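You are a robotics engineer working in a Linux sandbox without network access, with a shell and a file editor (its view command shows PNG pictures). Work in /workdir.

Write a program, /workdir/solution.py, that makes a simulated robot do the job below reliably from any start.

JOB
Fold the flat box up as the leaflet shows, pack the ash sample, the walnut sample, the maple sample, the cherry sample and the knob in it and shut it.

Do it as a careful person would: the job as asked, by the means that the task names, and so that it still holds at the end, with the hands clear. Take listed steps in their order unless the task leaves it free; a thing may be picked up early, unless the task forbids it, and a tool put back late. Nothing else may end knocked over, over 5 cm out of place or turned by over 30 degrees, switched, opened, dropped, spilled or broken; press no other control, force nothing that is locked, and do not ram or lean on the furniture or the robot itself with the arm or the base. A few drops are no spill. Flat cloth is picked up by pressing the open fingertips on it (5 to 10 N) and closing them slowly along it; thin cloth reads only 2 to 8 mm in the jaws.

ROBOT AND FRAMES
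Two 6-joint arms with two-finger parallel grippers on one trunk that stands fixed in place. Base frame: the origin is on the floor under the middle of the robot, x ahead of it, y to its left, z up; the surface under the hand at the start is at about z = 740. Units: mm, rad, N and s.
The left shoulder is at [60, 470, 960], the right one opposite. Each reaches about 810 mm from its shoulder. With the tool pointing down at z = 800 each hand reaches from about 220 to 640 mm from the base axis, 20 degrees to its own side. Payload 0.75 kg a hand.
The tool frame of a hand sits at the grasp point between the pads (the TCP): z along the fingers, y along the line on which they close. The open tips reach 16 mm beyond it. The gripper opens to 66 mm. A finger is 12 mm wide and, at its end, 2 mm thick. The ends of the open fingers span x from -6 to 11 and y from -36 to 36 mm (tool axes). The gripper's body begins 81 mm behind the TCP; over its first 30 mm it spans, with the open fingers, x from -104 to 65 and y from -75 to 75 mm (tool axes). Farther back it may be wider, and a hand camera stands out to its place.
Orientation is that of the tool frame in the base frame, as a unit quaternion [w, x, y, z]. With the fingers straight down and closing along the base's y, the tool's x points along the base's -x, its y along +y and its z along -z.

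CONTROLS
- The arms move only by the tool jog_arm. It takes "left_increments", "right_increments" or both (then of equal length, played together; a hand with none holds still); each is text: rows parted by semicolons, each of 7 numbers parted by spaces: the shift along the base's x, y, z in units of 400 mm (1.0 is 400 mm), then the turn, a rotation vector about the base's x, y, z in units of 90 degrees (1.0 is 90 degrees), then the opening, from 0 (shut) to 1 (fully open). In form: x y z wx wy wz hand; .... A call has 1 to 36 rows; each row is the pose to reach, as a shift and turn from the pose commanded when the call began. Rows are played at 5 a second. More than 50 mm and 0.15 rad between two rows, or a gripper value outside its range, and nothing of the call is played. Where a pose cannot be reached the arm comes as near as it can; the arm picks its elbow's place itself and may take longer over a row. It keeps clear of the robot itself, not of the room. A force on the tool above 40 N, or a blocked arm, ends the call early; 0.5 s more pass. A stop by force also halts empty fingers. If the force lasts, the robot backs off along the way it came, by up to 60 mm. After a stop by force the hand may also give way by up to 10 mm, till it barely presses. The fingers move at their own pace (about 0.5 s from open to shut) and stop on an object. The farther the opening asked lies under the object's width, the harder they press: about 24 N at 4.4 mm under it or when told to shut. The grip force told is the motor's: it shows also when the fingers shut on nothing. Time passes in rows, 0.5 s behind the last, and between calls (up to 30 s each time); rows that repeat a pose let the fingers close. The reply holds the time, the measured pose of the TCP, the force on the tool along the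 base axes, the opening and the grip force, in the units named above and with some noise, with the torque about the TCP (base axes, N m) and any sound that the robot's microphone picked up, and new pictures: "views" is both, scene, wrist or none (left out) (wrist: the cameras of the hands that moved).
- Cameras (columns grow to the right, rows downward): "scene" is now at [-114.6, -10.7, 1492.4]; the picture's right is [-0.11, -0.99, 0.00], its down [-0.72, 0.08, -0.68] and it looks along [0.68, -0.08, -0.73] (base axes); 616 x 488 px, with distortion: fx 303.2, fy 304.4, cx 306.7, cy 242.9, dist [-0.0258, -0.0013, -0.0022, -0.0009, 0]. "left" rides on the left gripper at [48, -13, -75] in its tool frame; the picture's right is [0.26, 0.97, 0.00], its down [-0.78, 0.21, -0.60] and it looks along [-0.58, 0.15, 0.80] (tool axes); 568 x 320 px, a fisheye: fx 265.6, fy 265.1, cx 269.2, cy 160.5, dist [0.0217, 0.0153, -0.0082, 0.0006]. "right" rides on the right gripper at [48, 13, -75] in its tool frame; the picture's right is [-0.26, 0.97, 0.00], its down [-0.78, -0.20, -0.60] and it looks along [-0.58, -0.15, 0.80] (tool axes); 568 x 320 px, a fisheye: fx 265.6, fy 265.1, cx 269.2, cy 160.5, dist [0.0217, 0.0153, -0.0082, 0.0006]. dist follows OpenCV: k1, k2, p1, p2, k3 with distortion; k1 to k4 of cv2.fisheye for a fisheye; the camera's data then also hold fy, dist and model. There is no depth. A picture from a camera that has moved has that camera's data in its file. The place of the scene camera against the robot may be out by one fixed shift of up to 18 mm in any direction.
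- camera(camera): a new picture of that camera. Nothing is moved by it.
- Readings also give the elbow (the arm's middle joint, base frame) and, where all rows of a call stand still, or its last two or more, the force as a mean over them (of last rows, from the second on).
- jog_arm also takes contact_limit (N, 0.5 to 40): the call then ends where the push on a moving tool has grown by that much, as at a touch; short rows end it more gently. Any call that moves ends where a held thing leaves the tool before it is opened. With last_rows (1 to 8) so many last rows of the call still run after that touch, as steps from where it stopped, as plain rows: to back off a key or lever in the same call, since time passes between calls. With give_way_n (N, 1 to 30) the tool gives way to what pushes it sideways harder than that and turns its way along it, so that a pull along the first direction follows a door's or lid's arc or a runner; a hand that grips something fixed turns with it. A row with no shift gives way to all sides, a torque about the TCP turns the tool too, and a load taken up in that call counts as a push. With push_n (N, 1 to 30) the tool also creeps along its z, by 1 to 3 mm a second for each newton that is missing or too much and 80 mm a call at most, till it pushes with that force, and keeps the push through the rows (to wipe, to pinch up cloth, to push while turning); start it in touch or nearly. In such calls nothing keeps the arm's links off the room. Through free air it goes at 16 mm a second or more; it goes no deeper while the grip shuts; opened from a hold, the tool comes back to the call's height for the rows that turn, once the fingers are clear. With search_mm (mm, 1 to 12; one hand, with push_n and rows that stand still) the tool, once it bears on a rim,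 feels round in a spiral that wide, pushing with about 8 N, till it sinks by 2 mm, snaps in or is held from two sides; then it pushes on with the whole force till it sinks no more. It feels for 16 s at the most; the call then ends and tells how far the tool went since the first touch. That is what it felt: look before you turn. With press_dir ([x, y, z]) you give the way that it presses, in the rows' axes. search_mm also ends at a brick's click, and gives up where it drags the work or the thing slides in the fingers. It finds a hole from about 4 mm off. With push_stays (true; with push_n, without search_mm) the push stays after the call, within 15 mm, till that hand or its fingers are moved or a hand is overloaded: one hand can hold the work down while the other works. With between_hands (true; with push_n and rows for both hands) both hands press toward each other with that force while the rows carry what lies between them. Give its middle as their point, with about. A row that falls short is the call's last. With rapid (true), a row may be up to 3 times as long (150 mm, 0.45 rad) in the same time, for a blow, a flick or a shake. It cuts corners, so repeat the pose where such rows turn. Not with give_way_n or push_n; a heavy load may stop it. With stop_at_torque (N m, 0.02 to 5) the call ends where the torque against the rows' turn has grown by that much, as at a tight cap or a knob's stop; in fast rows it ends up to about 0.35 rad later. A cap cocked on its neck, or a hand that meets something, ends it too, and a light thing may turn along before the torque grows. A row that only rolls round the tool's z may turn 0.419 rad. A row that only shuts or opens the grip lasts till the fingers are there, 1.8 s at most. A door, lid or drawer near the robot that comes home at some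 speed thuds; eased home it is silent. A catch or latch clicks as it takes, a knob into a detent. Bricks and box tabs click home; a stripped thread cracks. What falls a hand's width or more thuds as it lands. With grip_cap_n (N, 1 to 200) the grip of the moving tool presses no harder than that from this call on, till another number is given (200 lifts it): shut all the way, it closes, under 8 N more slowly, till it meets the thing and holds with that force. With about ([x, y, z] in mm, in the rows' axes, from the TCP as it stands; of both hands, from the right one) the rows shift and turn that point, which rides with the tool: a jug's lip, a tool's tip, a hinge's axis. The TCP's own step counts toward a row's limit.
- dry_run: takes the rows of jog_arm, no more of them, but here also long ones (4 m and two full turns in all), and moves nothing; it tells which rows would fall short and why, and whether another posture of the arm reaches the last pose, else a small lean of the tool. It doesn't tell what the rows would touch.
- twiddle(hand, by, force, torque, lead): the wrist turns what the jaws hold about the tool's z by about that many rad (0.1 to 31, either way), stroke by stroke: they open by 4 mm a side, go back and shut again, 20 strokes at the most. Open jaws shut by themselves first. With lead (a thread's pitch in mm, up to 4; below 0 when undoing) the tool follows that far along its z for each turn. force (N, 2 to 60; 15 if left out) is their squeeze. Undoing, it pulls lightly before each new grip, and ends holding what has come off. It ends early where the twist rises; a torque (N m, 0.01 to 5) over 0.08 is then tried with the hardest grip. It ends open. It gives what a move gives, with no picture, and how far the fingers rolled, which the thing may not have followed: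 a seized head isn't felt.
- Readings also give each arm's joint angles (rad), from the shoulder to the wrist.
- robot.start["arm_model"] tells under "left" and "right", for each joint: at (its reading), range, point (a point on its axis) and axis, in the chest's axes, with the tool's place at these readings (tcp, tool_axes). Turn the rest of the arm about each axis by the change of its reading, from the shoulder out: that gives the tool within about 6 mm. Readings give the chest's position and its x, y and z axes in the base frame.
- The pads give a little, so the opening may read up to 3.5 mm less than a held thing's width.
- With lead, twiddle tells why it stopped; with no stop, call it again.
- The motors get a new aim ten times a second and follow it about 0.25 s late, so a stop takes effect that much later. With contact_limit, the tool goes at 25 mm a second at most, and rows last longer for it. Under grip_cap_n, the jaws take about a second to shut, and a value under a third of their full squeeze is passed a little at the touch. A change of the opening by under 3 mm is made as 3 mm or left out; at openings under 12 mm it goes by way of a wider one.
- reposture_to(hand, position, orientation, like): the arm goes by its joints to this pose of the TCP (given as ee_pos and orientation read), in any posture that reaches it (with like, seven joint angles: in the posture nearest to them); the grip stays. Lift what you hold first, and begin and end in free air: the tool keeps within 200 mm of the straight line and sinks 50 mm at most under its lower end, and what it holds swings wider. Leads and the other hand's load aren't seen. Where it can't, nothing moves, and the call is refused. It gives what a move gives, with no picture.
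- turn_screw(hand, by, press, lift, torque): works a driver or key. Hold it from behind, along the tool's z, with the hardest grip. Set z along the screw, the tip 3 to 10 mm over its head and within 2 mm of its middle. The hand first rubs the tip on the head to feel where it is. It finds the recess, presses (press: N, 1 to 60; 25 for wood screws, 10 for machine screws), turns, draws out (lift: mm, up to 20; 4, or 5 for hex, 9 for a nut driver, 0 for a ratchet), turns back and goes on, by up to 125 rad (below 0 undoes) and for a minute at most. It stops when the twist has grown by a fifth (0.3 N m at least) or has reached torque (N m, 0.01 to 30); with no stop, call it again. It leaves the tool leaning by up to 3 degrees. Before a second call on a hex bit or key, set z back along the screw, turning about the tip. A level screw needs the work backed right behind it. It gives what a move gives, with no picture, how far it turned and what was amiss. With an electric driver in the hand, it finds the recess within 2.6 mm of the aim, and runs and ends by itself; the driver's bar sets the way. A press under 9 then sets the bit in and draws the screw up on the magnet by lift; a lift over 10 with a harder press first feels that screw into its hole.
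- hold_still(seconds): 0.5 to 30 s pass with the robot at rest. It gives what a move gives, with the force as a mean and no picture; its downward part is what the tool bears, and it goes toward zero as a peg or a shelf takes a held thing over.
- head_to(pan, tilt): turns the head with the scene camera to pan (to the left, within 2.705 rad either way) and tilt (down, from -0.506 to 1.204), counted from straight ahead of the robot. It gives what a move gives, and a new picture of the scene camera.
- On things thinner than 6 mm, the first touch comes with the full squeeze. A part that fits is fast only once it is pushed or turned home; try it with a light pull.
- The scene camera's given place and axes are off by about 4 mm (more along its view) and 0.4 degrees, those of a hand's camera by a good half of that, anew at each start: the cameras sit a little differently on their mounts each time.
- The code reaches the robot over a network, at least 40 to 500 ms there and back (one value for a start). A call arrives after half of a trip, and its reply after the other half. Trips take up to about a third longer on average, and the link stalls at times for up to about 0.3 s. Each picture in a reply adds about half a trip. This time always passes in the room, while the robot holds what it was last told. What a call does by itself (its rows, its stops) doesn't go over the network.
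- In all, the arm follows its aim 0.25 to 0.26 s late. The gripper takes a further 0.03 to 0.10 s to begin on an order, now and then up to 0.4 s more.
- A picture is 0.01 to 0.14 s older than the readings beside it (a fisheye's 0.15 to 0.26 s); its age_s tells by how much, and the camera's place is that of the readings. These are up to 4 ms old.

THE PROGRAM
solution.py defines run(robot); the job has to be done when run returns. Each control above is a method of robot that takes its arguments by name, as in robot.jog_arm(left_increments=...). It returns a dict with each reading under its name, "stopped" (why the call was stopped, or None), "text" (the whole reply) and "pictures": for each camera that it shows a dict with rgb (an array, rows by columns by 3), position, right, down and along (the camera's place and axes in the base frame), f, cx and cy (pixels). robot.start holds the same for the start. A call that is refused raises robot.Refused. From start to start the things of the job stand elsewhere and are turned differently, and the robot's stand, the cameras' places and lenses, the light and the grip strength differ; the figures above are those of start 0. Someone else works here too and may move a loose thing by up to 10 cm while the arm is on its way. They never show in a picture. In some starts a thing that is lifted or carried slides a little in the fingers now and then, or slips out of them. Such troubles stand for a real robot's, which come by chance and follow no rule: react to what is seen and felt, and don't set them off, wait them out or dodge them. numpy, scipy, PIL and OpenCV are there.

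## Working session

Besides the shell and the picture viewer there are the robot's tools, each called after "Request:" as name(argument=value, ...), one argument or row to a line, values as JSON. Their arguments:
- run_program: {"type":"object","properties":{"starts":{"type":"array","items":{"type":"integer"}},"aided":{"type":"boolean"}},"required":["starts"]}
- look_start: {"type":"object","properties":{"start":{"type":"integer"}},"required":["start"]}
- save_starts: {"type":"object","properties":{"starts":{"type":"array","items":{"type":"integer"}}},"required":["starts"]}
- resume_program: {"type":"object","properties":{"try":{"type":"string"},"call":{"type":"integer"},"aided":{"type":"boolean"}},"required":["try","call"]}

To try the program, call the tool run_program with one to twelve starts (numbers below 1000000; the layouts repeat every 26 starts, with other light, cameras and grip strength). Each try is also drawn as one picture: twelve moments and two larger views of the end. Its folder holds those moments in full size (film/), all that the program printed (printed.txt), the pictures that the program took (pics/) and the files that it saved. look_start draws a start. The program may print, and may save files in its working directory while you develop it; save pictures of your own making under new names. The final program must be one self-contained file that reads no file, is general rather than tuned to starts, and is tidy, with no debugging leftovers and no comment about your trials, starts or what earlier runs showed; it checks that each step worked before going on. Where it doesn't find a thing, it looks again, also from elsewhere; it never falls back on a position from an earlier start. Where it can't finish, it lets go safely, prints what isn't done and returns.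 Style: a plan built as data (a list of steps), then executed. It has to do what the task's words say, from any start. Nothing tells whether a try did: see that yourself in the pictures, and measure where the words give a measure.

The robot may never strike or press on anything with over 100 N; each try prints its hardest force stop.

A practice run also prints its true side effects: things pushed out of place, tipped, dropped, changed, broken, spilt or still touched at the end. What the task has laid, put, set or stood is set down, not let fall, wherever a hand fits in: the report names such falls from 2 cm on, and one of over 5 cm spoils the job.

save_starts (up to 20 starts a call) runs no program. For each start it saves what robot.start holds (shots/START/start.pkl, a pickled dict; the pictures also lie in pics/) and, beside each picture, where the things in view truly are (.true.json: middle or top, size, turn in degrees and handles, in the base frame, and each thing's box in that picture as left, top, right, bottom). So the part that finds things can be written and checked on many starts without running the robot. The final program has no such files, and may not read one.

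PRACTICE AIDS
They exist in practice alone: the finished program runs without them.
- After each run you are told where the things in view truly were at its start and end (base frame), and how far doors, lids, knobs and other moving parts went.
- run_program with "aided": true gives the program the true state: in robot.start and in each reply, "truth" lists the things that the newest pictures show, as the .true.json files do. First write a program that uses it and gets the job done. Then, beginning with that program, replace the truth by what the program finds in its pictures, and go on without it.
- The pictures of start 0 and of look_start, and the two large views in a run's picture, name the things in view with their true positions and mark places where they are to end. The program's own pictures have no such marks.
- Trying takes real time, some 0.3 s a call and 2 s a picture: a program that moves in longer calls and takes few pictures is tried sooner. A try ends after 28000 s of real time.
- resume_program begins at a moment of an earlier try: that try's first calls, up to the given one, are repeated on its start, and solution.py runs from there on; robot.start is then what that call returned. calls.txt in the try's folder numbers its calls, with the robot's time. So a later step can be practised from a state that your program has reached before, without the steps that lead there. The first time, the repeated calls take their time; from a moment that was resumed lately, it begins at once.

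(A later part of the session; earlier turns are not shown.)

```bash
cd /workdir && cat fold.py
```

```text
def lean(n,side,tilt,over=0,roll=1):
    """closing along n, body leaning along side by tilt; over: the pushing face overhangs"""
    z=-Z*np.cos(rad(tilt))-side*np.sin(rad(tilt)); b=rad(over); return frame(z*np.cos(b)+n*np.sin(b),roll*(n*np.cos(b)-z*np.sin(b)))
def low(R): return 6.5*abs(R[2,0])
def hold(g,a,p,R,f=20,gap=66):
    p=p+Z*(low(R)+abs(R[2,1])*gap/2); land(g,a,p,R,gap); a.line(p,step=2); a.line(force=[0,0,-f],n=3); g.play()
def bring(x,a,o,yaw=0,f=20):
    g=x.g
    for k in range(3):
        p,R=a.now(); T=Rz(rad(yaw-x.yaw)); q=np.r_[o,740]+T@(p-x.o); q[2]=a.aim()[0][2]
        if np.linalg.norm(q-p)<5 and abs(yaw-x.yaw)<2: break
        a.line(force=unit((q-p)*[1,1,0])*5-10*Z,n=2); a.line(q,T@a.aim()[1],step=10); g.play()
        for j in range(3):
            if np.linalg.norm((a.now()[0]-q)[:2])<3: break
            a.line(force=[*a.felt()[:2],-10],n=2); g.play()
        a.line(np.r_[a.now()[0][:2],q[2]],force=[0,0,-f],n=2); g.play(); x.box()
class Crease:
    def __init__(s,x,name,H,n,L,a,Rf,b,T=.18):
        s.x,s.name,s.H,s.n,s.L,s.a,s.b,s.T=x,name,x.W(*H,1.5),x.B@[*n,0],L,a,b,T; s.R=Rf; s.F=int(np.sign(Rf(0)[:,1]@s.n)); s.down=-b.f[2]
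    def out(s,t): return s.n*np.cos(rad(t))+Z*np.sin(rad(t))
    def at(s,t,r,off=1.5): return s.H+r*s.out(t)-off*s.out(t+90)
    def rep(s,tag):
        p,R=s.a.now(s.F); p=p-s.H-Z*low(R); s.x.rep(f'{tag} r{np.hypot(p@s.n,p[2]):.1f} ph{np.degrees(np.arctan2(p[2],p@s.n)):.1f} felt{(s.a.felt(s.F)@s.x.B).round()} Fa{(s.a.F@s.x.B).round()}')
    def push(s,p,f,t=0,**kw):
        R=s.R(t); s.a.line(None if p is None else p+Z*low(R),R,force=f,finger=s.F,**kw); s.b.line(force=-f*[1,1,0]-Z*s.down,n=len(s.a.rows)-len(s.b.rows))
    def tip(s): p,R=s.a.now(s.F); p=p-s.H-Z*low(R); return np.array([p@s.n,p[2]])
    def force(s,t):
        ft=1000*s.T/s.L*np.clip((t-s.rest)/12,0,1); return ft*s.out(t+90)-s.out(t)*np.clip(ft/np.tan(rad(np.clip(t,1,90)))+np.interp(t,[30,70],[7,0]),0,s.f)
    def lift(s,f=7,enough=30,stages=((1,2,3),(4.5,6,8),(10,12,14),(17,20,23),(26,29,32),(35,38,41))):
        g,a,F=s.x.g,s.a,s.F; p=s.at(0,s.L+4); R=s.R(0); s.f=f; s.rest=0; s.most=0
        land(g,a,p+Z*low(R),R,66,F,40); s.push(p,-3*Z,step=2); g.play()
        s.push(s.at(0,s.L),-s.n*(f+3)-3*Z,step=2); g.play(2); e=s.tip(); s.rep('edge'); s.H=s.H+s.n*(e[0]+.7-s.L)+Z*(e[1]+1.5)*.5
        for T in stages:
            for t in T: s.push(s.at(t,s.L-.7),s.force(t),step=3)
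            g.play(1); e=s.tip()
            if np.hypot(*e)<s.L-5: s.rep('slipped'); break
            s.most=np.degrees(np.arctan2(e[1]+1.5,e[0]))
            if s.most>enough: break
        s.rest=max(0,.6*(s.most-12)); s.push(s.at(s.most,s.L+8),0*Z,step=4); s.push(s.at(0,s.L+8)+Z*2,0*Z,step=6); g.play(); s.rep('back')
        return s.most>enough-5
    def point(s,t):
        d=s.L*np.sin(rad(s.rest))-1
        if t<=90: return s.at(t,s.L)-Z*d
        return s.at(t,s.L-d)
    def angle(s):
        e=s.tip()
        return np.degrees(np.arccos(min(1,(e[0]-1.5)/s.L))) if e[0]>1.5 else np.degrees(np.arctan2(e[1],e[0])+np.arcsin(1.5/np.hypot(*e)))%360
    def bend(s,angles,rep=True,t0=None):
        g,a,F=s.x.g,s.a,s.F; t0=s.rest if t0 is None else t0
        for t1 in angles:
            for t in np.linspace(t0,t1,int(abs(t1-t0)/5)+2)[1:]: s.push(s.point(t),s.force(t),t,step=4,gap=np.interp(t,[60,100],[66,30]))
            g.play(); t0=t1; est=s.angle()
            if t1>45: s.T+=np.clip(rad(t1-est)*s.L*.25*s.L/1000,-.05,.05)
            if rep: s.rep(f'bend{t1} est{est:.0f} T{s.T:.2f}')
    def press(s,t):
        for k in range(6):
            if s.angle()>t-1.5: break
            s.push(s.point(t),s.a.f+s.out(t+90)*np.clip(t-s.angle(),2,5),t,n=3); s.x.g.play(2)
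        s.rep(f'pressed {k} est{s.angle():.0f}')
    def free(s,t0,t1):
        for t in np.linspace(t0,t1,10)[1:]: s.push(s.point(t),s.a.f*(.6 if t>t1 else 0),t,step=6,gap=np.interp(t,[60,100],[66,30]))
        s.x.g.play(2); s.rep('free')
def unhold(g,a,up=90):
    a.line(np.r_[a.now()[0][:2],a.aim()[0][2]],force=[0,0,0],n=2); a.by(Z*up,step=15); g.play()
def away(g,a):
    a.swing((330,330*SIDE[a.h],900),tool(0,0),66); g.play(learn=True)
def side(x,s,l0,roll,most=158):
    g=x.g; r,l=g.right,g.left; U,V=x.B[:,0],x.B[:,1]; n='NF'[s>0]+'s'; x.touch=(n,)
    c=Crease(x,n,(91.5*s,((l.now()[0]-x.o)@V)-15),(s,0),51,r,lambda t:lean(s*U,-V,np.interp(t,[50,90],[l0,35]),-3,roll),l,.15)
    if not c.lift(): raise RuntimeError('lift')
    c.bend([c.rest+1,25,35,45,55,65,78,90,105,120,135],rep=False); c.bend([148,most],t0=135,rep=False); c.press(most); c.free(most,65); x.A[n]=86
    r.by(Z*50-V*30,step=15); g.play(); x.touch=()
def ear(x,a,s,t,roll,most=170,tilt=12):
    g=x.g; sd='NF'[s>0]; n=sd+'bf'[t>0]+'e'; th=rad(x.ang(sd+'s')); U,V=x.B[:,0],x.B[:,1]; x.touch=(n,sd+'s')
    up=s*U*np.cos(th)+Z*np.sin(th); out=s*U*np.sin(th)-Z*np.cos(th); al=t*V; C=x.W(91.5*s,88.3*t,1.5)+up*30
    z=-up*np.cos(rad(tilt))-al*np.sin(rad(tilt))
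    def at(ph,r,back=0):
        h=rad(ph/2); b=-out*np.cos(h)-al*np.sin(h); R=frame(z,roll*np.cross(z,b)); reach=max(5,(9.4 if roll>0 else 14.8)-20*(z@b))
        return C+b*(r*np.sin(h)-1.5*np.cos(h)-reach-back),R,min(66,2*(r*np.cos(h)+1.5*np.sin(h)))
    rr=lambda ph:np.interp(ph,[0,60,110,150],[32,36,46,52])
    p,R,gap=at(-45,34,10); a.swing(p+Z*70,R,gap); g.play(learn=True); a.line(p,step=12); g.play(learn=True)
    for part in ([-35,-20,-10,0,10,20,30,40],range(50,101,10),range(110,141,10),[most-10,most,most]):
        for ph in part: a.line(*at(ph,rr(ph)),step=6)
        g.play()
    x.rep(n+f' {ph}',a)
    for ph in range(150,79,-10): a.line(*at(ph,min(rr(ph),40),2),step=8)
    x.A[n]=92; a.by(Z*60,step=12); g.play(); x.rep(n+' free',a); x.touch=()

def carry(x,a,s,v,o,yaw=0,tilt=15,roll=1):
    g=x.g; U,V=x.B[:,0],x.B[:,1]; x.touch=('NF'[s>0]+'s',); p=x.W(92.5*s,v,30); R=lean(U,V*SIDE[a.h],tilt,0,roll)
    a.swing(p+Z*70,R,40); g.play(learn=True); a.line(p,step=12); a.line(gap=0,n=3); g.play(2); T=Rz(rad(yaw-x.yaw)); q=np.r_[o,740]+T@(p-x.o)
    a.line(q,T@R,step=10); x.o=np.r_[o,740.]; x.yaw=yaw; x.B=T@x.B; g.play(learn=True); a.line(n=2); a.line(gap=30,n=3); a.by(Z*60,step=15); g.play(); x.box(); x.rep('carried',a); x.touch=()
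def front(x,a,roll):
    g=x.g; U,V=x.B[:,0],x.B[:,1]; x.touch=('fw','top','in'); b=g.right
    c=Crease(x,'top',(0,144.5),(0,1),54,a,lambda t:lean(V,U,0,-3,roll),b,.15)
    if not c.lift(enough=36): raise RuntimeError('lift')
    c.bend([c.rest+1,30,45,55]); R=c.R(0); F=c.F; H=x.W(0,91.5,1.5)
    def P(f,m,r,off): return H+51*c.out(f)+7.5*c.out(f+m/2)+r*c.out(f+m)-off*c.out(f+m+90)
    for part in ((5,10,15,20,25,30),(35,40,45,50,55,60),(65,70,75,80,85,90)):
        for f in part:
            m=np.interp(f,[0,50],[55,35]); p=P(f,m,35,1.5) if f+m>=90 else P(f,m,48.5,1.5)-13.5*Z
            c.push(p,-V*np.interp(f,[0,45],[4,2]),step=5,gap=np.interp(f,[45,80],[66,30]))
        g.play(); x.rep(f'front {f}',a,finger=F)
    for m in range(40,81,10): c.push(P(90,m,35,1.5),c.out(180+m)*3,step=5)
    g.play(); x.rep('rolled 80',a,finger=F)
    for m in range(70,19,-10): c.push(P(90,m,35,1.5),0*Z,step=8)
    for f in (80,65,50,35): c.push(P(f,20,35,1.5),0*Z,step=8)
    a.by(Z*70,step=15); g.play(); x.rep('free',a); x.save('s6')
def tuck(x,a,roll):
    g=x.g; U,V=x.B[:,0],x.B[:,1]; x.touch=('fw','top','in'); R=lean(V,U,0,-3,roll); F=-int(np.sign(R[:,1]@V)); H=x.W(0,91.5,1.5); out=lambda t:V*np.cos(rad(t))+Z*np.sin(rad(t))
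    def P(f,m,r,off): return H+51*out(f)+7.5*out(f+m*.57)+r*out(f+m)-off*out(f+m+90)
    a.line(P(45,20,35,20)+Z*60,R,finger=F,step=20,gap=66); a.line(P(45,20,35,20),finger=F,step=15); g.play(learn=True)
    for f in range(50,91,5): a.line(P(f,35,35,6),finger=F,step=5,force=-V*2)
    for part in (range(45,106,10),range(110,136,5),range(140,151,5)):
        for m in part:
            p=P(90,m,np.interp(m,[100,150],[35,45]),np.interp(m,[25,90],[4,1.5])); a.line(p,finger=F,step=4,gap=np.interp(m,[45,90],[66,50]),force=-Z*np.interp(m,[25,90],[1,4])-V*np.interp(m,[25,90],[3,0]))
        g.play(); x.rep(f'roll {m}',a,finger=F)
    a.line(x.W(0,58,3),finger=F,step=3,force=-4*Z); g.play(2); x.rep('down',a,finger=F)
    for gap in (28,0,0,0):
        a.line(x.W(0,93-max(gap,10.5)/2,4),gap=gap,n=2,force=[0,0,0]); g.play(3); x.rep(f'pinch {gap}',a)
    a.line(gap=35,n=3); g.play(2); x.rep('open',a); a.by(Z*70,step=15); g.play(); x.rep('up',a); x.touch=()
def lidpart(x,n,most,l0=0,l1=30,roll=1):
    g=x.g; r,l=g.right,g.left; U,V=x.B[:,0],x.B[:,1]; x.touch=(n,); h=(l.now()[0]-x.o)@x.B
    if n=='flap': c=Crease(x,n,(h[0],-316),(0,-1),41.8,r,lambda t:lean(-V,-U,l0,np.interp(t,[90,130],[-3,-30]),roll),l,.13)
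    else: s=1 if n=='Fw' else -1; c=Crease(x,n,(87*s,h[1]-15),(s,0),42.3,r,lambda t:lean(s*U,-V,np.interp(t,[50,90],[l0,l1]),-3,roll),l,.13)
    if not c.lift(): raise RuntimeError('lift')
    c.bend([c.rest+1,25,35,45,55,65,78,90,105,120],rep=False); c.bend([(120+most)/2,most],t0=120,rep=False); c.press(most); c.free(most,.6*(most-12)-20); x.A[n]=.6*(most-12)
    r.by(Z*60,step=15); g.play(); x.touch=()
def chain(x,b,lam,d,off=0):
    e=lambda a:-x.B[:,1]*np.cos(rad(a))+Z*np.sin(rad(a))
    return x.W(0,-91.5,1.5)+51.3*e(b)+d*e(b+lam)+off*e(b+lam+90)
def liftlid(x,top=63,skew=45):
    g=x.g; r=g.right; U,V=x.B[:,0],x.B[:,1]; x.touch=('flap','lid','bw'); e=lambda a:-V*np.cos(rad(a))+Z*np.sin(rad(a))
    def at(b):
        f=np.interp(b,[0,30],[85,72]); return chain(x,b,0,172.8)+22*e(b+f)-22*U,frame(-e(b+f)*np.cos(rad(skew))+U*np.sin(rad(skew)),e(b+f+90))
    p,R=at(0); r.swing(p-R[:,2]*60,R,40); g.play(learn=True); r.line(p); r.line(gap=0,n=3); g.play(2); x.rep('flap gripped',r)
    for part in (range(3,34,3),range(36,top+1,3)):
        for b in part: r.line(*at(b),force=2*e(b)+e(b+90),step=12)
        g.play(); x.box(); x.rep(f'lifted {b}',r); print({k:x.A[k] for k in ('bw','lid','flap') if k in x.A})
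    for b in range(top,29,-4): r.line(*at(b),force=[0,0,0],step=15)
    r.line(gap=50,n=3); r.by(-r.aim()[1][:,2]*60,step=15); g.play(); x.box(); x.rep('let go',r); print({k:x.A[k] for k in ('bw','lid','flap') if k in x.A})
def lidtip(x,R,b,lam,d):
    n=x.B[:,1]*np.sin(rad(b+lam))+Z*np.cos(rad(b+lam)); return chain(x,b,lam,d,-1.5)-R[:,0]*5*np.clip(R[:,0]@n*3,-1,1)
def raiselid(x,b0,b1=99):
    g=x.g; r=g.right; U,V=x.B[:,0],x.B[:,1]; x.touch=('flap','lid','bw'); R=lean(U,-V,57,0,1); e=lambda a:-V*np.cos(rad(a))+Z*np.sin(rad(a))
    at=lambda b,ov:x.W(0,-91.5,1.5)+225*e(b)-1.5*e(b+90)-ov*e(max(b,45.5))-R[:,0]*5
    p=at(b0-8,28); p[2]=max(p[2],740+36); r.swing(p-V*70+Z*90,R,50); r.line(p-V*60,step=25); g.play(learn=True); r.line(p,step=10); g.play(); x.rep('under',r)
    for part in (np.arange(b0-2,50,3),range(51,76,3),range(78,b1+1,3)):
        for b in part: r.line(at(b,np.interp(b,[b0,b1],[28,14])),step=12,force=e(b))
        if len(part): g.play(); x.box(); x.rep(f'raised {b}',r); print({k:x.A[k] for k in ('bw','lid','flap') if k in x.A})
    return at
def pack(x):
    g=x.g; l=g.left
    for n,u,v in (('ash',-41,-41),('walnut',-41,36),('maple',17,-41),('cherry',17,36),('knob',63,0)):
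        t=x.item(n); kn=n=='knob'; w=34 if kn else 48; h=14 if kn else 8; p=np.array([*t['centre'][:2],740.+h]); az=0 if kn else (t['yaw']+180+90)%180-180; az=az+180 if az<-135 else az; tilt=reach(l,p,az,tilts=range(0,16,5))
        land(g,l,p,tool(az,tilt),w+16); l.line(p,step=3); l.line(gap=w-7,n=3); g.play(2); l.by(Z*85,step=15); q=x.W(u,v,3+h); l.line(q+Z*82,tool(x.yaw+(0 if kn else -90),tilt),step=25); g.play(learn=True)
        l.line(q+Z*22,step=15); g.play(learn=True); l.line(q+Z*4,step=6); g.play(learn=True); l.line(q,step=2); l.line(gap=w+4,n=3); g.play(); l.by(Z*85,step=15); g.play(); print(n,((np.array(x.item(n)['centre'])-x.o)@x.B),x.item(n)['yaw'])
def shut(x,d=100):
    g=x.g; r,l=g.right,g.left; U,V=x.B[:,0],x.B[:,1]; e=lambda a:-V*np.cos(rad(a))+Z*np.sin(rad(a)); x.touch=('flap','lid','bw','top','fw','in')
    def st(tag): x.box(); x.rep(tag,r,l); print('    ',{k:x.A.get(k) for k in ('bw','lid','flap','Nw','Fw','Nbe','Fbe')})
    RL=lean(U,V,50,0,1); hold(g,l,x.W(0,88,54),RL,f=8,gap=60)
    raiselid(x,32); x.touch=('flap','lid','bw','top','fw','in'); Rr=lambda lam:lean(U,-V,np.interp(lam,[20,70],[57,45]),0,1)
    r.line(lidtip(x,Rr(12),90,8,d),step=10,force=[0,0,0])
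    for part in (range(12,37,3),range(39,56,2)):
        for lam in part: r.line(lidtip(x,Rr(lam),90,lam,d+lam/20),Rr(lam),force=e(90+lam),step=8)
        g.play(); st(f'lam {lam}')
    l.line(force=[0,0,0],n=2); l.line(x.W(0,112,80),step=8); g.play(learn=True)
    for lam in range(57,73,2): r.line(lidtip(x,Rr(lam),90,lam,d+lam/20),Rr(lam),force=e(90+lam),step=8)
    g.play(); st(f'lam {lam}'); x.save('s15')
def tuckflap(x,d=100):
    g=x.g; r,l=g.right,g.left; U,V=x.B[:,0],x.B[:,1]; e=lambda a:-V*np.cos(rad(a))+Z*np.sin(rad(a)); x.touch=('flap','lid','bw','top','fw','in'); Rr=lambda lam:lean(U,-V,45,0,1)
    def st(tag): x.box(); x.rep(tag,r,l); print('    ',{k:x.A.get(k) for k in ('bw','lid','flap','Nw','Fw','Nbe','Fbe')})
    fl=lambda lam,f:chain(x,90,lam,173.2)+27*e(90+lam+f)-4.5*e(180+lam+f)
    for f in (70,80,90,100,108): l.line(fl(71,f),step=4,force=-V*3*(f>75))
    g.play(2); st('flap in')
    for lam in range(72,81): r.line(lidtip(x,Rr(lam),90,lam,d+lam/20),force=e(90+lam)-2*Z,step=20); l.line(fl(lam,108)+Z*(lam-71)*.4,step=20)
    g.play(2); st('lowered')
    l.line(x.W(0,110,75),force=[0,0,0]); g.play(); st('left off')
    for lam in range(81,91): r.line(lidtip(x,Rr(lam),90,lam,d+lam/20),force=e(90+lam)-4*Z,step=20)
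    g.play(2); st('down')
    l.line(x.W(0,100,85)); l.line(x.W(0,72,80)); l.line(x.W(0,72,58),step=4); l.line(force=[0,0,-10],n=3); g.play(2); st('pressed')
    r.by(Z*40-V*30,force=[0,0,0]); g.play(); st('right off'); l.by(Z*50,force=[0,0,0],step=5); g.play(); st('left off'); away(g,l); away(g,r); g.last=x.r.hold_still(seconds=5); st('end')
```

```bash
cd /workdir && cat x.py && for f in e8 e12 e13 e14 e15 e16 e3; do echo "#### $f"; cat $f.py; done
```

```text
SHORT={'right side':'Ns','left side':'Fs','right front ear':'Nfe','left front ear':'Ffe','right back ear':'Nbe','left back ear':'Fbe','front wall':'fw','wall top':'top','inner wall':'in','back wall':'bw','lid':'lid','right lid wing':'Nw','left lid wing':'Fw','lid flap':'flap'}
PIV={'Ns':(-91.5,0),'Fs':(91.5,0),'fw':(0,91.5),'bw':(0,-91.5),'lid':(0,-142.8),'flap':(0,-316)}; UP={'lid':['back wall'],'flap':['back wall','lid']}
class X:
    def __init__(s,robot,start,state=None):
        s.r=robot; s.g=Rig(robot,CALS[start]); s.A={}; s.told={}; s.touch=()
        if state: 
            for h in SIDE: s.g.hands[h].__dict__.update(state[h])
        else: s.g.home()
        s.box()
    def box(s):
        s.seen=s.r.camera(camera='scene'); s.locate(s.seen)
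    def locate(s,reply):
        T={t['name']:t for t in reply['truth']}; t=T['flat box']; o=np.array(t['centre'][:2]); y=rad(t['yaw']+180)
        M=[((0,0),o)]+[(PIV[SHORT[k[9:]]],np.array(v['pivot'][:2])) for k,v in T.items() if k[9:] in SHORT and SHORT[k[9:]] in PIV and all(abs(T.get('flat box '+n,{'now':99})['now'])<3 for n in UP.get(SHORT[k[9:]],[]))]
        A=np.array([[1,0,-(Rz(y)@[*p,0])[1]] for p,_ in M]+[[0,1,(Rz(y)@[*p,0])[0]] for p,_ in M]+[[0,0,60]]); e=np.array([c-o-(Rz(y)@[*p,0])[:2] for p,c in M]); d=np.linalg.lstsq(A,np.r_[e[:,0],e[:,1],0],rcond=None)[0]
        s.A.update({SHORT[k[9:]]:v['now'] for k,v in T.items() if k[9:] in SHORT})
        s.o=np.array([*(o+d[:2]),740.]); s.yaw=(np.degrees(y+d[2])+180)%360-180; s.B=Rz(rad(s.yaw))
    def item(s,n): return [t for t in s.r.camera(camera='scene')['truth'] if t['name'].startswith(n)][0]
    def W(s,*p): return s.o+s.B@p
    def ang(s,n): return tr(s.g.last).get({v:k for k,v in SHORT.items()}[n])
    def rep(s,tag,*hs,finger=0):
        t=tr(s.g.last); b=t.get('box',[[0,0,0],0,0])
        print(tag,*[f'{a.h[0]}{(a.now(finger)[0]-s.o)@s.B} F{(a.F@s.B).round()} g{a.width}/{a.squeeze}' for a in hs],'box',[int(v) for v in b[0]],int(b[1]),b[2] or '',' '.join(f'{SHORT[k]}={v:.0f}' for k,v in t.items() if k in SHORT and abs(v-s.told.get(k,0))>1.5)); s.told.update({k:v for k,v in t.items() if k in SHORT and abs(v-s.told.get(k,0))>1.5})
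    def save(s,name):
        pickle.dump({h:a.__dict__ for h,a in s.g.hands.items()},open(name+'.pkl','wb')); print('SAVED',name,'t',s.g.last['time'])

def reach(a,p,az,roll=0,tilts=range(0,46,5)):
    for t in tilts:
        try:
            if a.solve(p,tool(az,t,roll))[2]>.45: return t
        except ValueError: pass
def land(g,a,p,R,gap,finger=0,up=70):
    a.swing(p+Z*up,R,gap,finger); g.play(learn=True); a.line(p+Z*12,finger=finger,step=20); g.play(learn=True); a.line(p+Z*4,finger=finger,step=4); g.play(learn=True)
def slide(x,a,p,R,q,R2,gap=66,f=10):
    g=x.g; land(g,a,p,R,gap); a.line(p,step=2); a.line(force=[0,0,-f],n=2); a.line(force=unit(q-p)*f*.4-f*Z,n=2); a.line(q,R2,step=10); g.play()
    for k in range(3):
        if np.linalg.norm((a.now()[0]-q)[:2])<3: break
        a.line(force=[*a.felt()[:2],-f],n=2); g.play()
    a.line(np.r_[a.now()[0][:2],q[2]],force=[0,0,-5],n=2); a.by(Z*70,force=[0,0,0],step=15); g.play()
def park(x):
    g=x.g; l=g.left
    for n,sx in (('cherry',330),('knob',400),('ash',468),('walnut',538),('maple',605)):
        for k in range(2):
            t=x.item(n); p=np.array([*t['centre'][:2],745.]); ra=np.degrees(np.arctan2(p[1]-470,p[0]-60)); az=ra if n=='knob' else t['yaw']+90; tilt=reach(l,p,az,tilts=range(0,16,5))
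            if tilt is not None: break
            p[2]=758; tl=reach(l,p,ra); q=np.array([520,200,758.]); slide(x,l,p,tool(ra,tl),q,tool(np.clip(ra-az-45,-90,0),tl),25,8); l.swing((330,330,950),tool(0,0)); g.play()
        w=34 if n=='knob' else 48
        land(g,l,p,tool(az,tilt),66); l.line(p,step=3); l.line(gap=w-6,n=3); g.play(2); l.by(Z*32); q=np.array([sx,305,745.]); l.line(q+Z*32,tool(-90,tilt),step=25); g.play(learn=True)
        l.line(q+Z*6); g.play(learn=True); l.line(q,step=2); l.line(gap=w+10,n=3); g.play(); l.by(Z*70,step=20); l.swing((330,330,900),tool(-45,0)); g.play()
#### e8
def run(robot):
    x=X(robot,21); g=x.g; r=g.right; l=g.left
    park(x); x.box()
    p=x.W(0,-150,3); slide(x,r,p,tool(0,0),np.array([425,50-150,743.]),tool(-x.yaw,0)); r.swing((380,-400,900),tool(0,0)); g.play(); x.box(); print(x.o,x.yaw)
    x.save('s1')
#### e12
def run(robot):
    x=X(robot,21,STATE); g=x.g; r=g.right; l=g.left; U,V=x.B[:,0],x.B[:,1]
    side(x,-1,0,-1); x.box(); ear(x,r,-1,-1,-1); unhold(g,l); away(g,l); x.box()
    carry(x,r,-1,-10,(378,-72),-4,roll=-1); away(g,r); x.box(); U,V=x.B[:,0],x.B[:,1]
    hold(g,l,x.W(-35,20,3),lean(U,V,35,0,1),gap=40); x.box(); x.save('s3')
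    side(x,1,12,1); x.box(); ear(x,r,1,-1,1); r.by(Z*40,step=20); g.play(); unhold(g,l); away(g,l); x.box(); x.save('s4')
    carry(x,r,-1,-10,(412,42),0,roll=-1); U,V=x.B[:,0],x.B[:,1]
    hold(g,r,x.W(0,-35,3),lean(U,-V,40,0,1),gap=0); x.box()
    ear(x,l,1,1,1); x.box(); ear(x,l,-1,1,-1); x.box(); x.save('s5')
    front(x,l,1); x.save('s7')
#### e13
def run(robot):
    x=X(robot,21,STATE); g=x.g; r=g.right; l=g.left; U,V=x.B[:,0],x.B[:,1]
    tuck(x,l,1); x.save('s7')
#### e14
def run(robot):
    x=X(robot,21,STATE); g=x.g; r=g.right; l=g.left; U,V=x.B[:,0],x.B[:,1]; x.touch=('fw','top','in')
    R=lean(U,V,0,0,1); p=x.W(0,86,54)
    l.swing(p+Z*30,R,66); g.play(learn=True); l.line(p+Z*5); g.play(learn=True); l.line(p,step=2); l.line(force=[0,0,-15],n=2); g.play(2); x.rep('top',l)
    l.by(Z*30,force=[0,0,0],step=10); g.play(); unhold(g,r); away(g,r); x.box()
    R=lean(V,U,0,0,1); p=x.W(0,88,25); l.swing(p+Z*50,R,40); g.play(learn=True); l.line(p); l.line(gap=0,n=3); g.play(2)
    o=(420,122); T=Rz(rad(-x.yaw)); l.line(np.r_[o,740]+T@(p-x.o),T@R,step=10); x.o=np.r_[o,740.]; x.yaw=0; x.B=np.eye(3); g.play(learn=True); l.line(n=2); l.line(gap=35,n=3); l.by(Z*70,step=15); g.play(); x.box(); x.rep('carried',l); x.touch=()
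    U,V=x.B[:,0],x.B[:,1]
    hold(g,l,x.W(-30,-200,3),lean(U,V,40,0,-1),gap=40); x.box(); x.save('s9')
    lidpart(x,'Fw',146,12,roll=1); x.box(); away(g,r); unhold(g,l,20)
    hold(g,l,x.W(35,-200,3),lean(U,V,40,0,-1),gap=20); x.box()
    lidpart(x,'Nw',146,0,roll=-1); x.box(); away(g,r); unhold(g,l,20); x.save('s10')
    hold(g,l,x.W(0,-190,3),lean(U,V,40,0,-1),gap=40); x.box()
    lidpart(x,'flap',160,0,roll=-1); x.box(); x.save('s11')
#### e15
def run(robot):
    x=X(robot,21,STATE); g=x.g; r=g.right; l=g.left; U,V=x.B[:,0],x.B[:,1]
    hold(g,l,x.W(0,10,3),lean(U,V,18,0,1),f=12); x.box()
    liftlid(x); x.save('s12'); at=raiselid(x,22)
    for b in range(95,29,-5): r.line(at(b,14),step=20,force=[0,0,0])
    r.by(-V*50,step=20); g.play(); x.box(); x.rep('rest',r); print(x.A); unhold(g,l); x.box(); x.save('s13')
    pack(x); x.save('s14')
#### e16
def run(robot):
    x=X(robot,21,STATE); shut(x); tuckflap(x)
#### e3
def run(robot):
    b=Bot(robot); rng=np.random.default_rng(int(abs(robot.start['left_ee_pos'][0])*10))
    box=[t for t in robot.start['truth'] if t['name']=='flat box'][0]; c=np.array(box['centre'])
    data=[]
    def ok(h,q):
        p,R=fk(h,q); P=p+BODY@R.T
        return P[:,2].min()>790 and P[:,0].max()<620 and P[:,0].min()>240 and (q>LO+.1).all() and (q<HI-.1).all()
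    park={'left':ik('left',np.array([330,330,1050.]),tool(0,0)),'right':ik('right',np.array([330,-520,1050.]),tool(0,0))}
    for h,o in (('right','left'),('left','right')):
        jmove(b,**{o:park[o]})
        for k in range(28 if h=='right' else 22):
            for tries in range(100000):
                p=np.array([rng.uniform(300,600),rng.uniform(-550,0) if h=='right' else rng.uniform(-180,150),rng.uniform(810,1000)])
                az=np.degrees(np.arctan2(p[1]-470*SIDE[h],p[0]-60))+rng.uniform(-70,70)
                R=tool(az,rng.uniform(-15,50),rng.uniform(-170,170)); q=ik(h,p,R)
                if q is None or q[4]<.3 or q[2]<.5 or abs(q[3])>1.6: continue
                cp=p+R@CAM[h][0]; d=R@unit([-.35,0,.9]); hit=cp+d*(741-cp[2])/d[2]
                if d[2]>-.6 or abs(hit[0]-c[0])>90 or not -260<hit[1]-c[1]<140: continue
                q0=qof(b.last,h)
                if np.abs(q-q0).max()>2.2 and tries<20000: continue
                if all(ok(h,q0+(q-q0)*t) for t in np.linspace(.1,1,10)): break
            else: continue
            jmove(b,hold=3,**{h:q})
            r=robot.camera(camera=h)
            data.append((h,b.last,r,[x.copy() for x in b.cmd[h][:2]],q))
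        jmove(b,**{h:park[h]})
    pickle.dump((robot.start,data),open('cal.pkl','wb'))
```

```bash
cd /workdir && cat cals.py && cat tv1.py && ls runs | tail -60 && ls runs/005_start0 | head
```

```text
CALS={0: {'left': [[0.02687, 0.00083, 0.00571, -0.07126, 0.00093, 0.00228], [5.23, -2.29, 0.84], [0.00237, -9e-05, -0.00232]], 'right': [[0.00806, -0.00695, 0.0115, -0.03507, -0.00194, 0.04738], [1.39, 1.51, -1.65], [0.00309, -0.0023, -0.00416]]}, 21: {'left': [[-0.00139, -0.00071, 0.00178, -0.01687, -0.00266, -0.03946], [-4.6, -4.28, 0.42], [0.00148, 0.0025, 0.00022]], 'right': [[-0.00812, -0.00763, -0.00115, 0.04726, -0.02201, 0.04306], [-3.9, -6.51, -3.12], [0.00909, 0.00739, -0.00569]]}, 3: {'left': [[0.00026, 0.00256, 0.00331, -0.00162, 0.00535, -0.04143], [1.67, -1.08, 1.64], [0.00148, -0.00459, 0.00235]], 'right': [[-0.00496, -0.00452, 0.0035, 0.0242, -0.03943, -0.03208], [-7.0, -3.38, -0.5], [0.00275, -0.00396, 0.00195]]}}
from solution import *
import pickle,json,glob,time
np.set_printoptions(precision=1,suppress=True,linewidth=200)
ims=[]
for s in range(26):
    st=pickle.load(open(f'shots/{s}/start.pkl','rb')); T={t['name']:t for t in json.load(open(glob.glob(f'shots/{s}/pics/*scene.true.json')[0]))['things']}
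    t0=time.time(); v=View(st['pictures']['scene'],errors=np.zeros(6)); box=Box()
    sc=search([v],box,[(280,600),(-420,60)],14,np.arange(-60,61,6)); c=box.pose.copy(); a=adjust([v],box,pose_unknowns(box,30,10),(16,8,4,3))
    t=T['flat box']; e=box.pose-[*t['centre'][:2],wrap(t['yaw']+180)]; line=f'{s} {sc:.2f} {a[0]}/{a[1]} err {e} |'
    found=[box]; tr=np.array([t['centre'][:2] for n,t in T.items() if 'sample' in n or n=='knob'])+e[:2]
    for th in [Thing(f's{k}',70,48,18) for k in range(4)]+[Thing('knob',34,34,27)]:
        sc=search([v],th,[(250,680),(-130,330)],6,[0] if th.round else np.arange(-90,90,15),found); found.append(th); line+=f' {sc:.2f}/{norm(tr-th.pose[:2]).min():.0f}'
    print(line,'%.1fs'%(time.time()-t0))
    if s in (1,2,4,5,7,9,12,15,18,20,23,25):
        im=(v.evidence(found[1])*100+128).astype(np.uint8); im=cv2.cvtColor(im,cv2.COLOR_GRAY2BGR)
        for b in found:
            for p in v.project(b.rims()[0]).round().astype(int): cv2.circle(im,tuple(map(int,p)),0,(0,0,255))
        c=v.project(np.array([430,-100,740.])).astype(int); ims.append(im[c[1]-90:c[1]+90,c[0]-170:c[0]+170])
cv2.imwrite('pics/m.png',np.vstack([np.hstack(ims[i:i+3]) for i in range(0,12,3)]))
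003_start0
004_start0
005_start0
005_start21
005_start3
006_start21
007_start21
008_start21
009_start21
010_start21
010_start3
011_start21
012_start21
013_start21
014_start21
015_start21
016_start21
017_start21
018_start21
019_start21
020_start21
021_start21
022_start21
023_start21
024_start21
025_start21
026_start21
027_start21
028_start21
029_start21
030_start21
031_start21
032_start21
033_start21
034_start21
035_start21
036_start21
037_start21
038_start21
039_start21
040_start21
041_start21
042_start21
043_start21
cal.pkl
calls.txt
film
film.png
pics
printed.txt
solution.py
```

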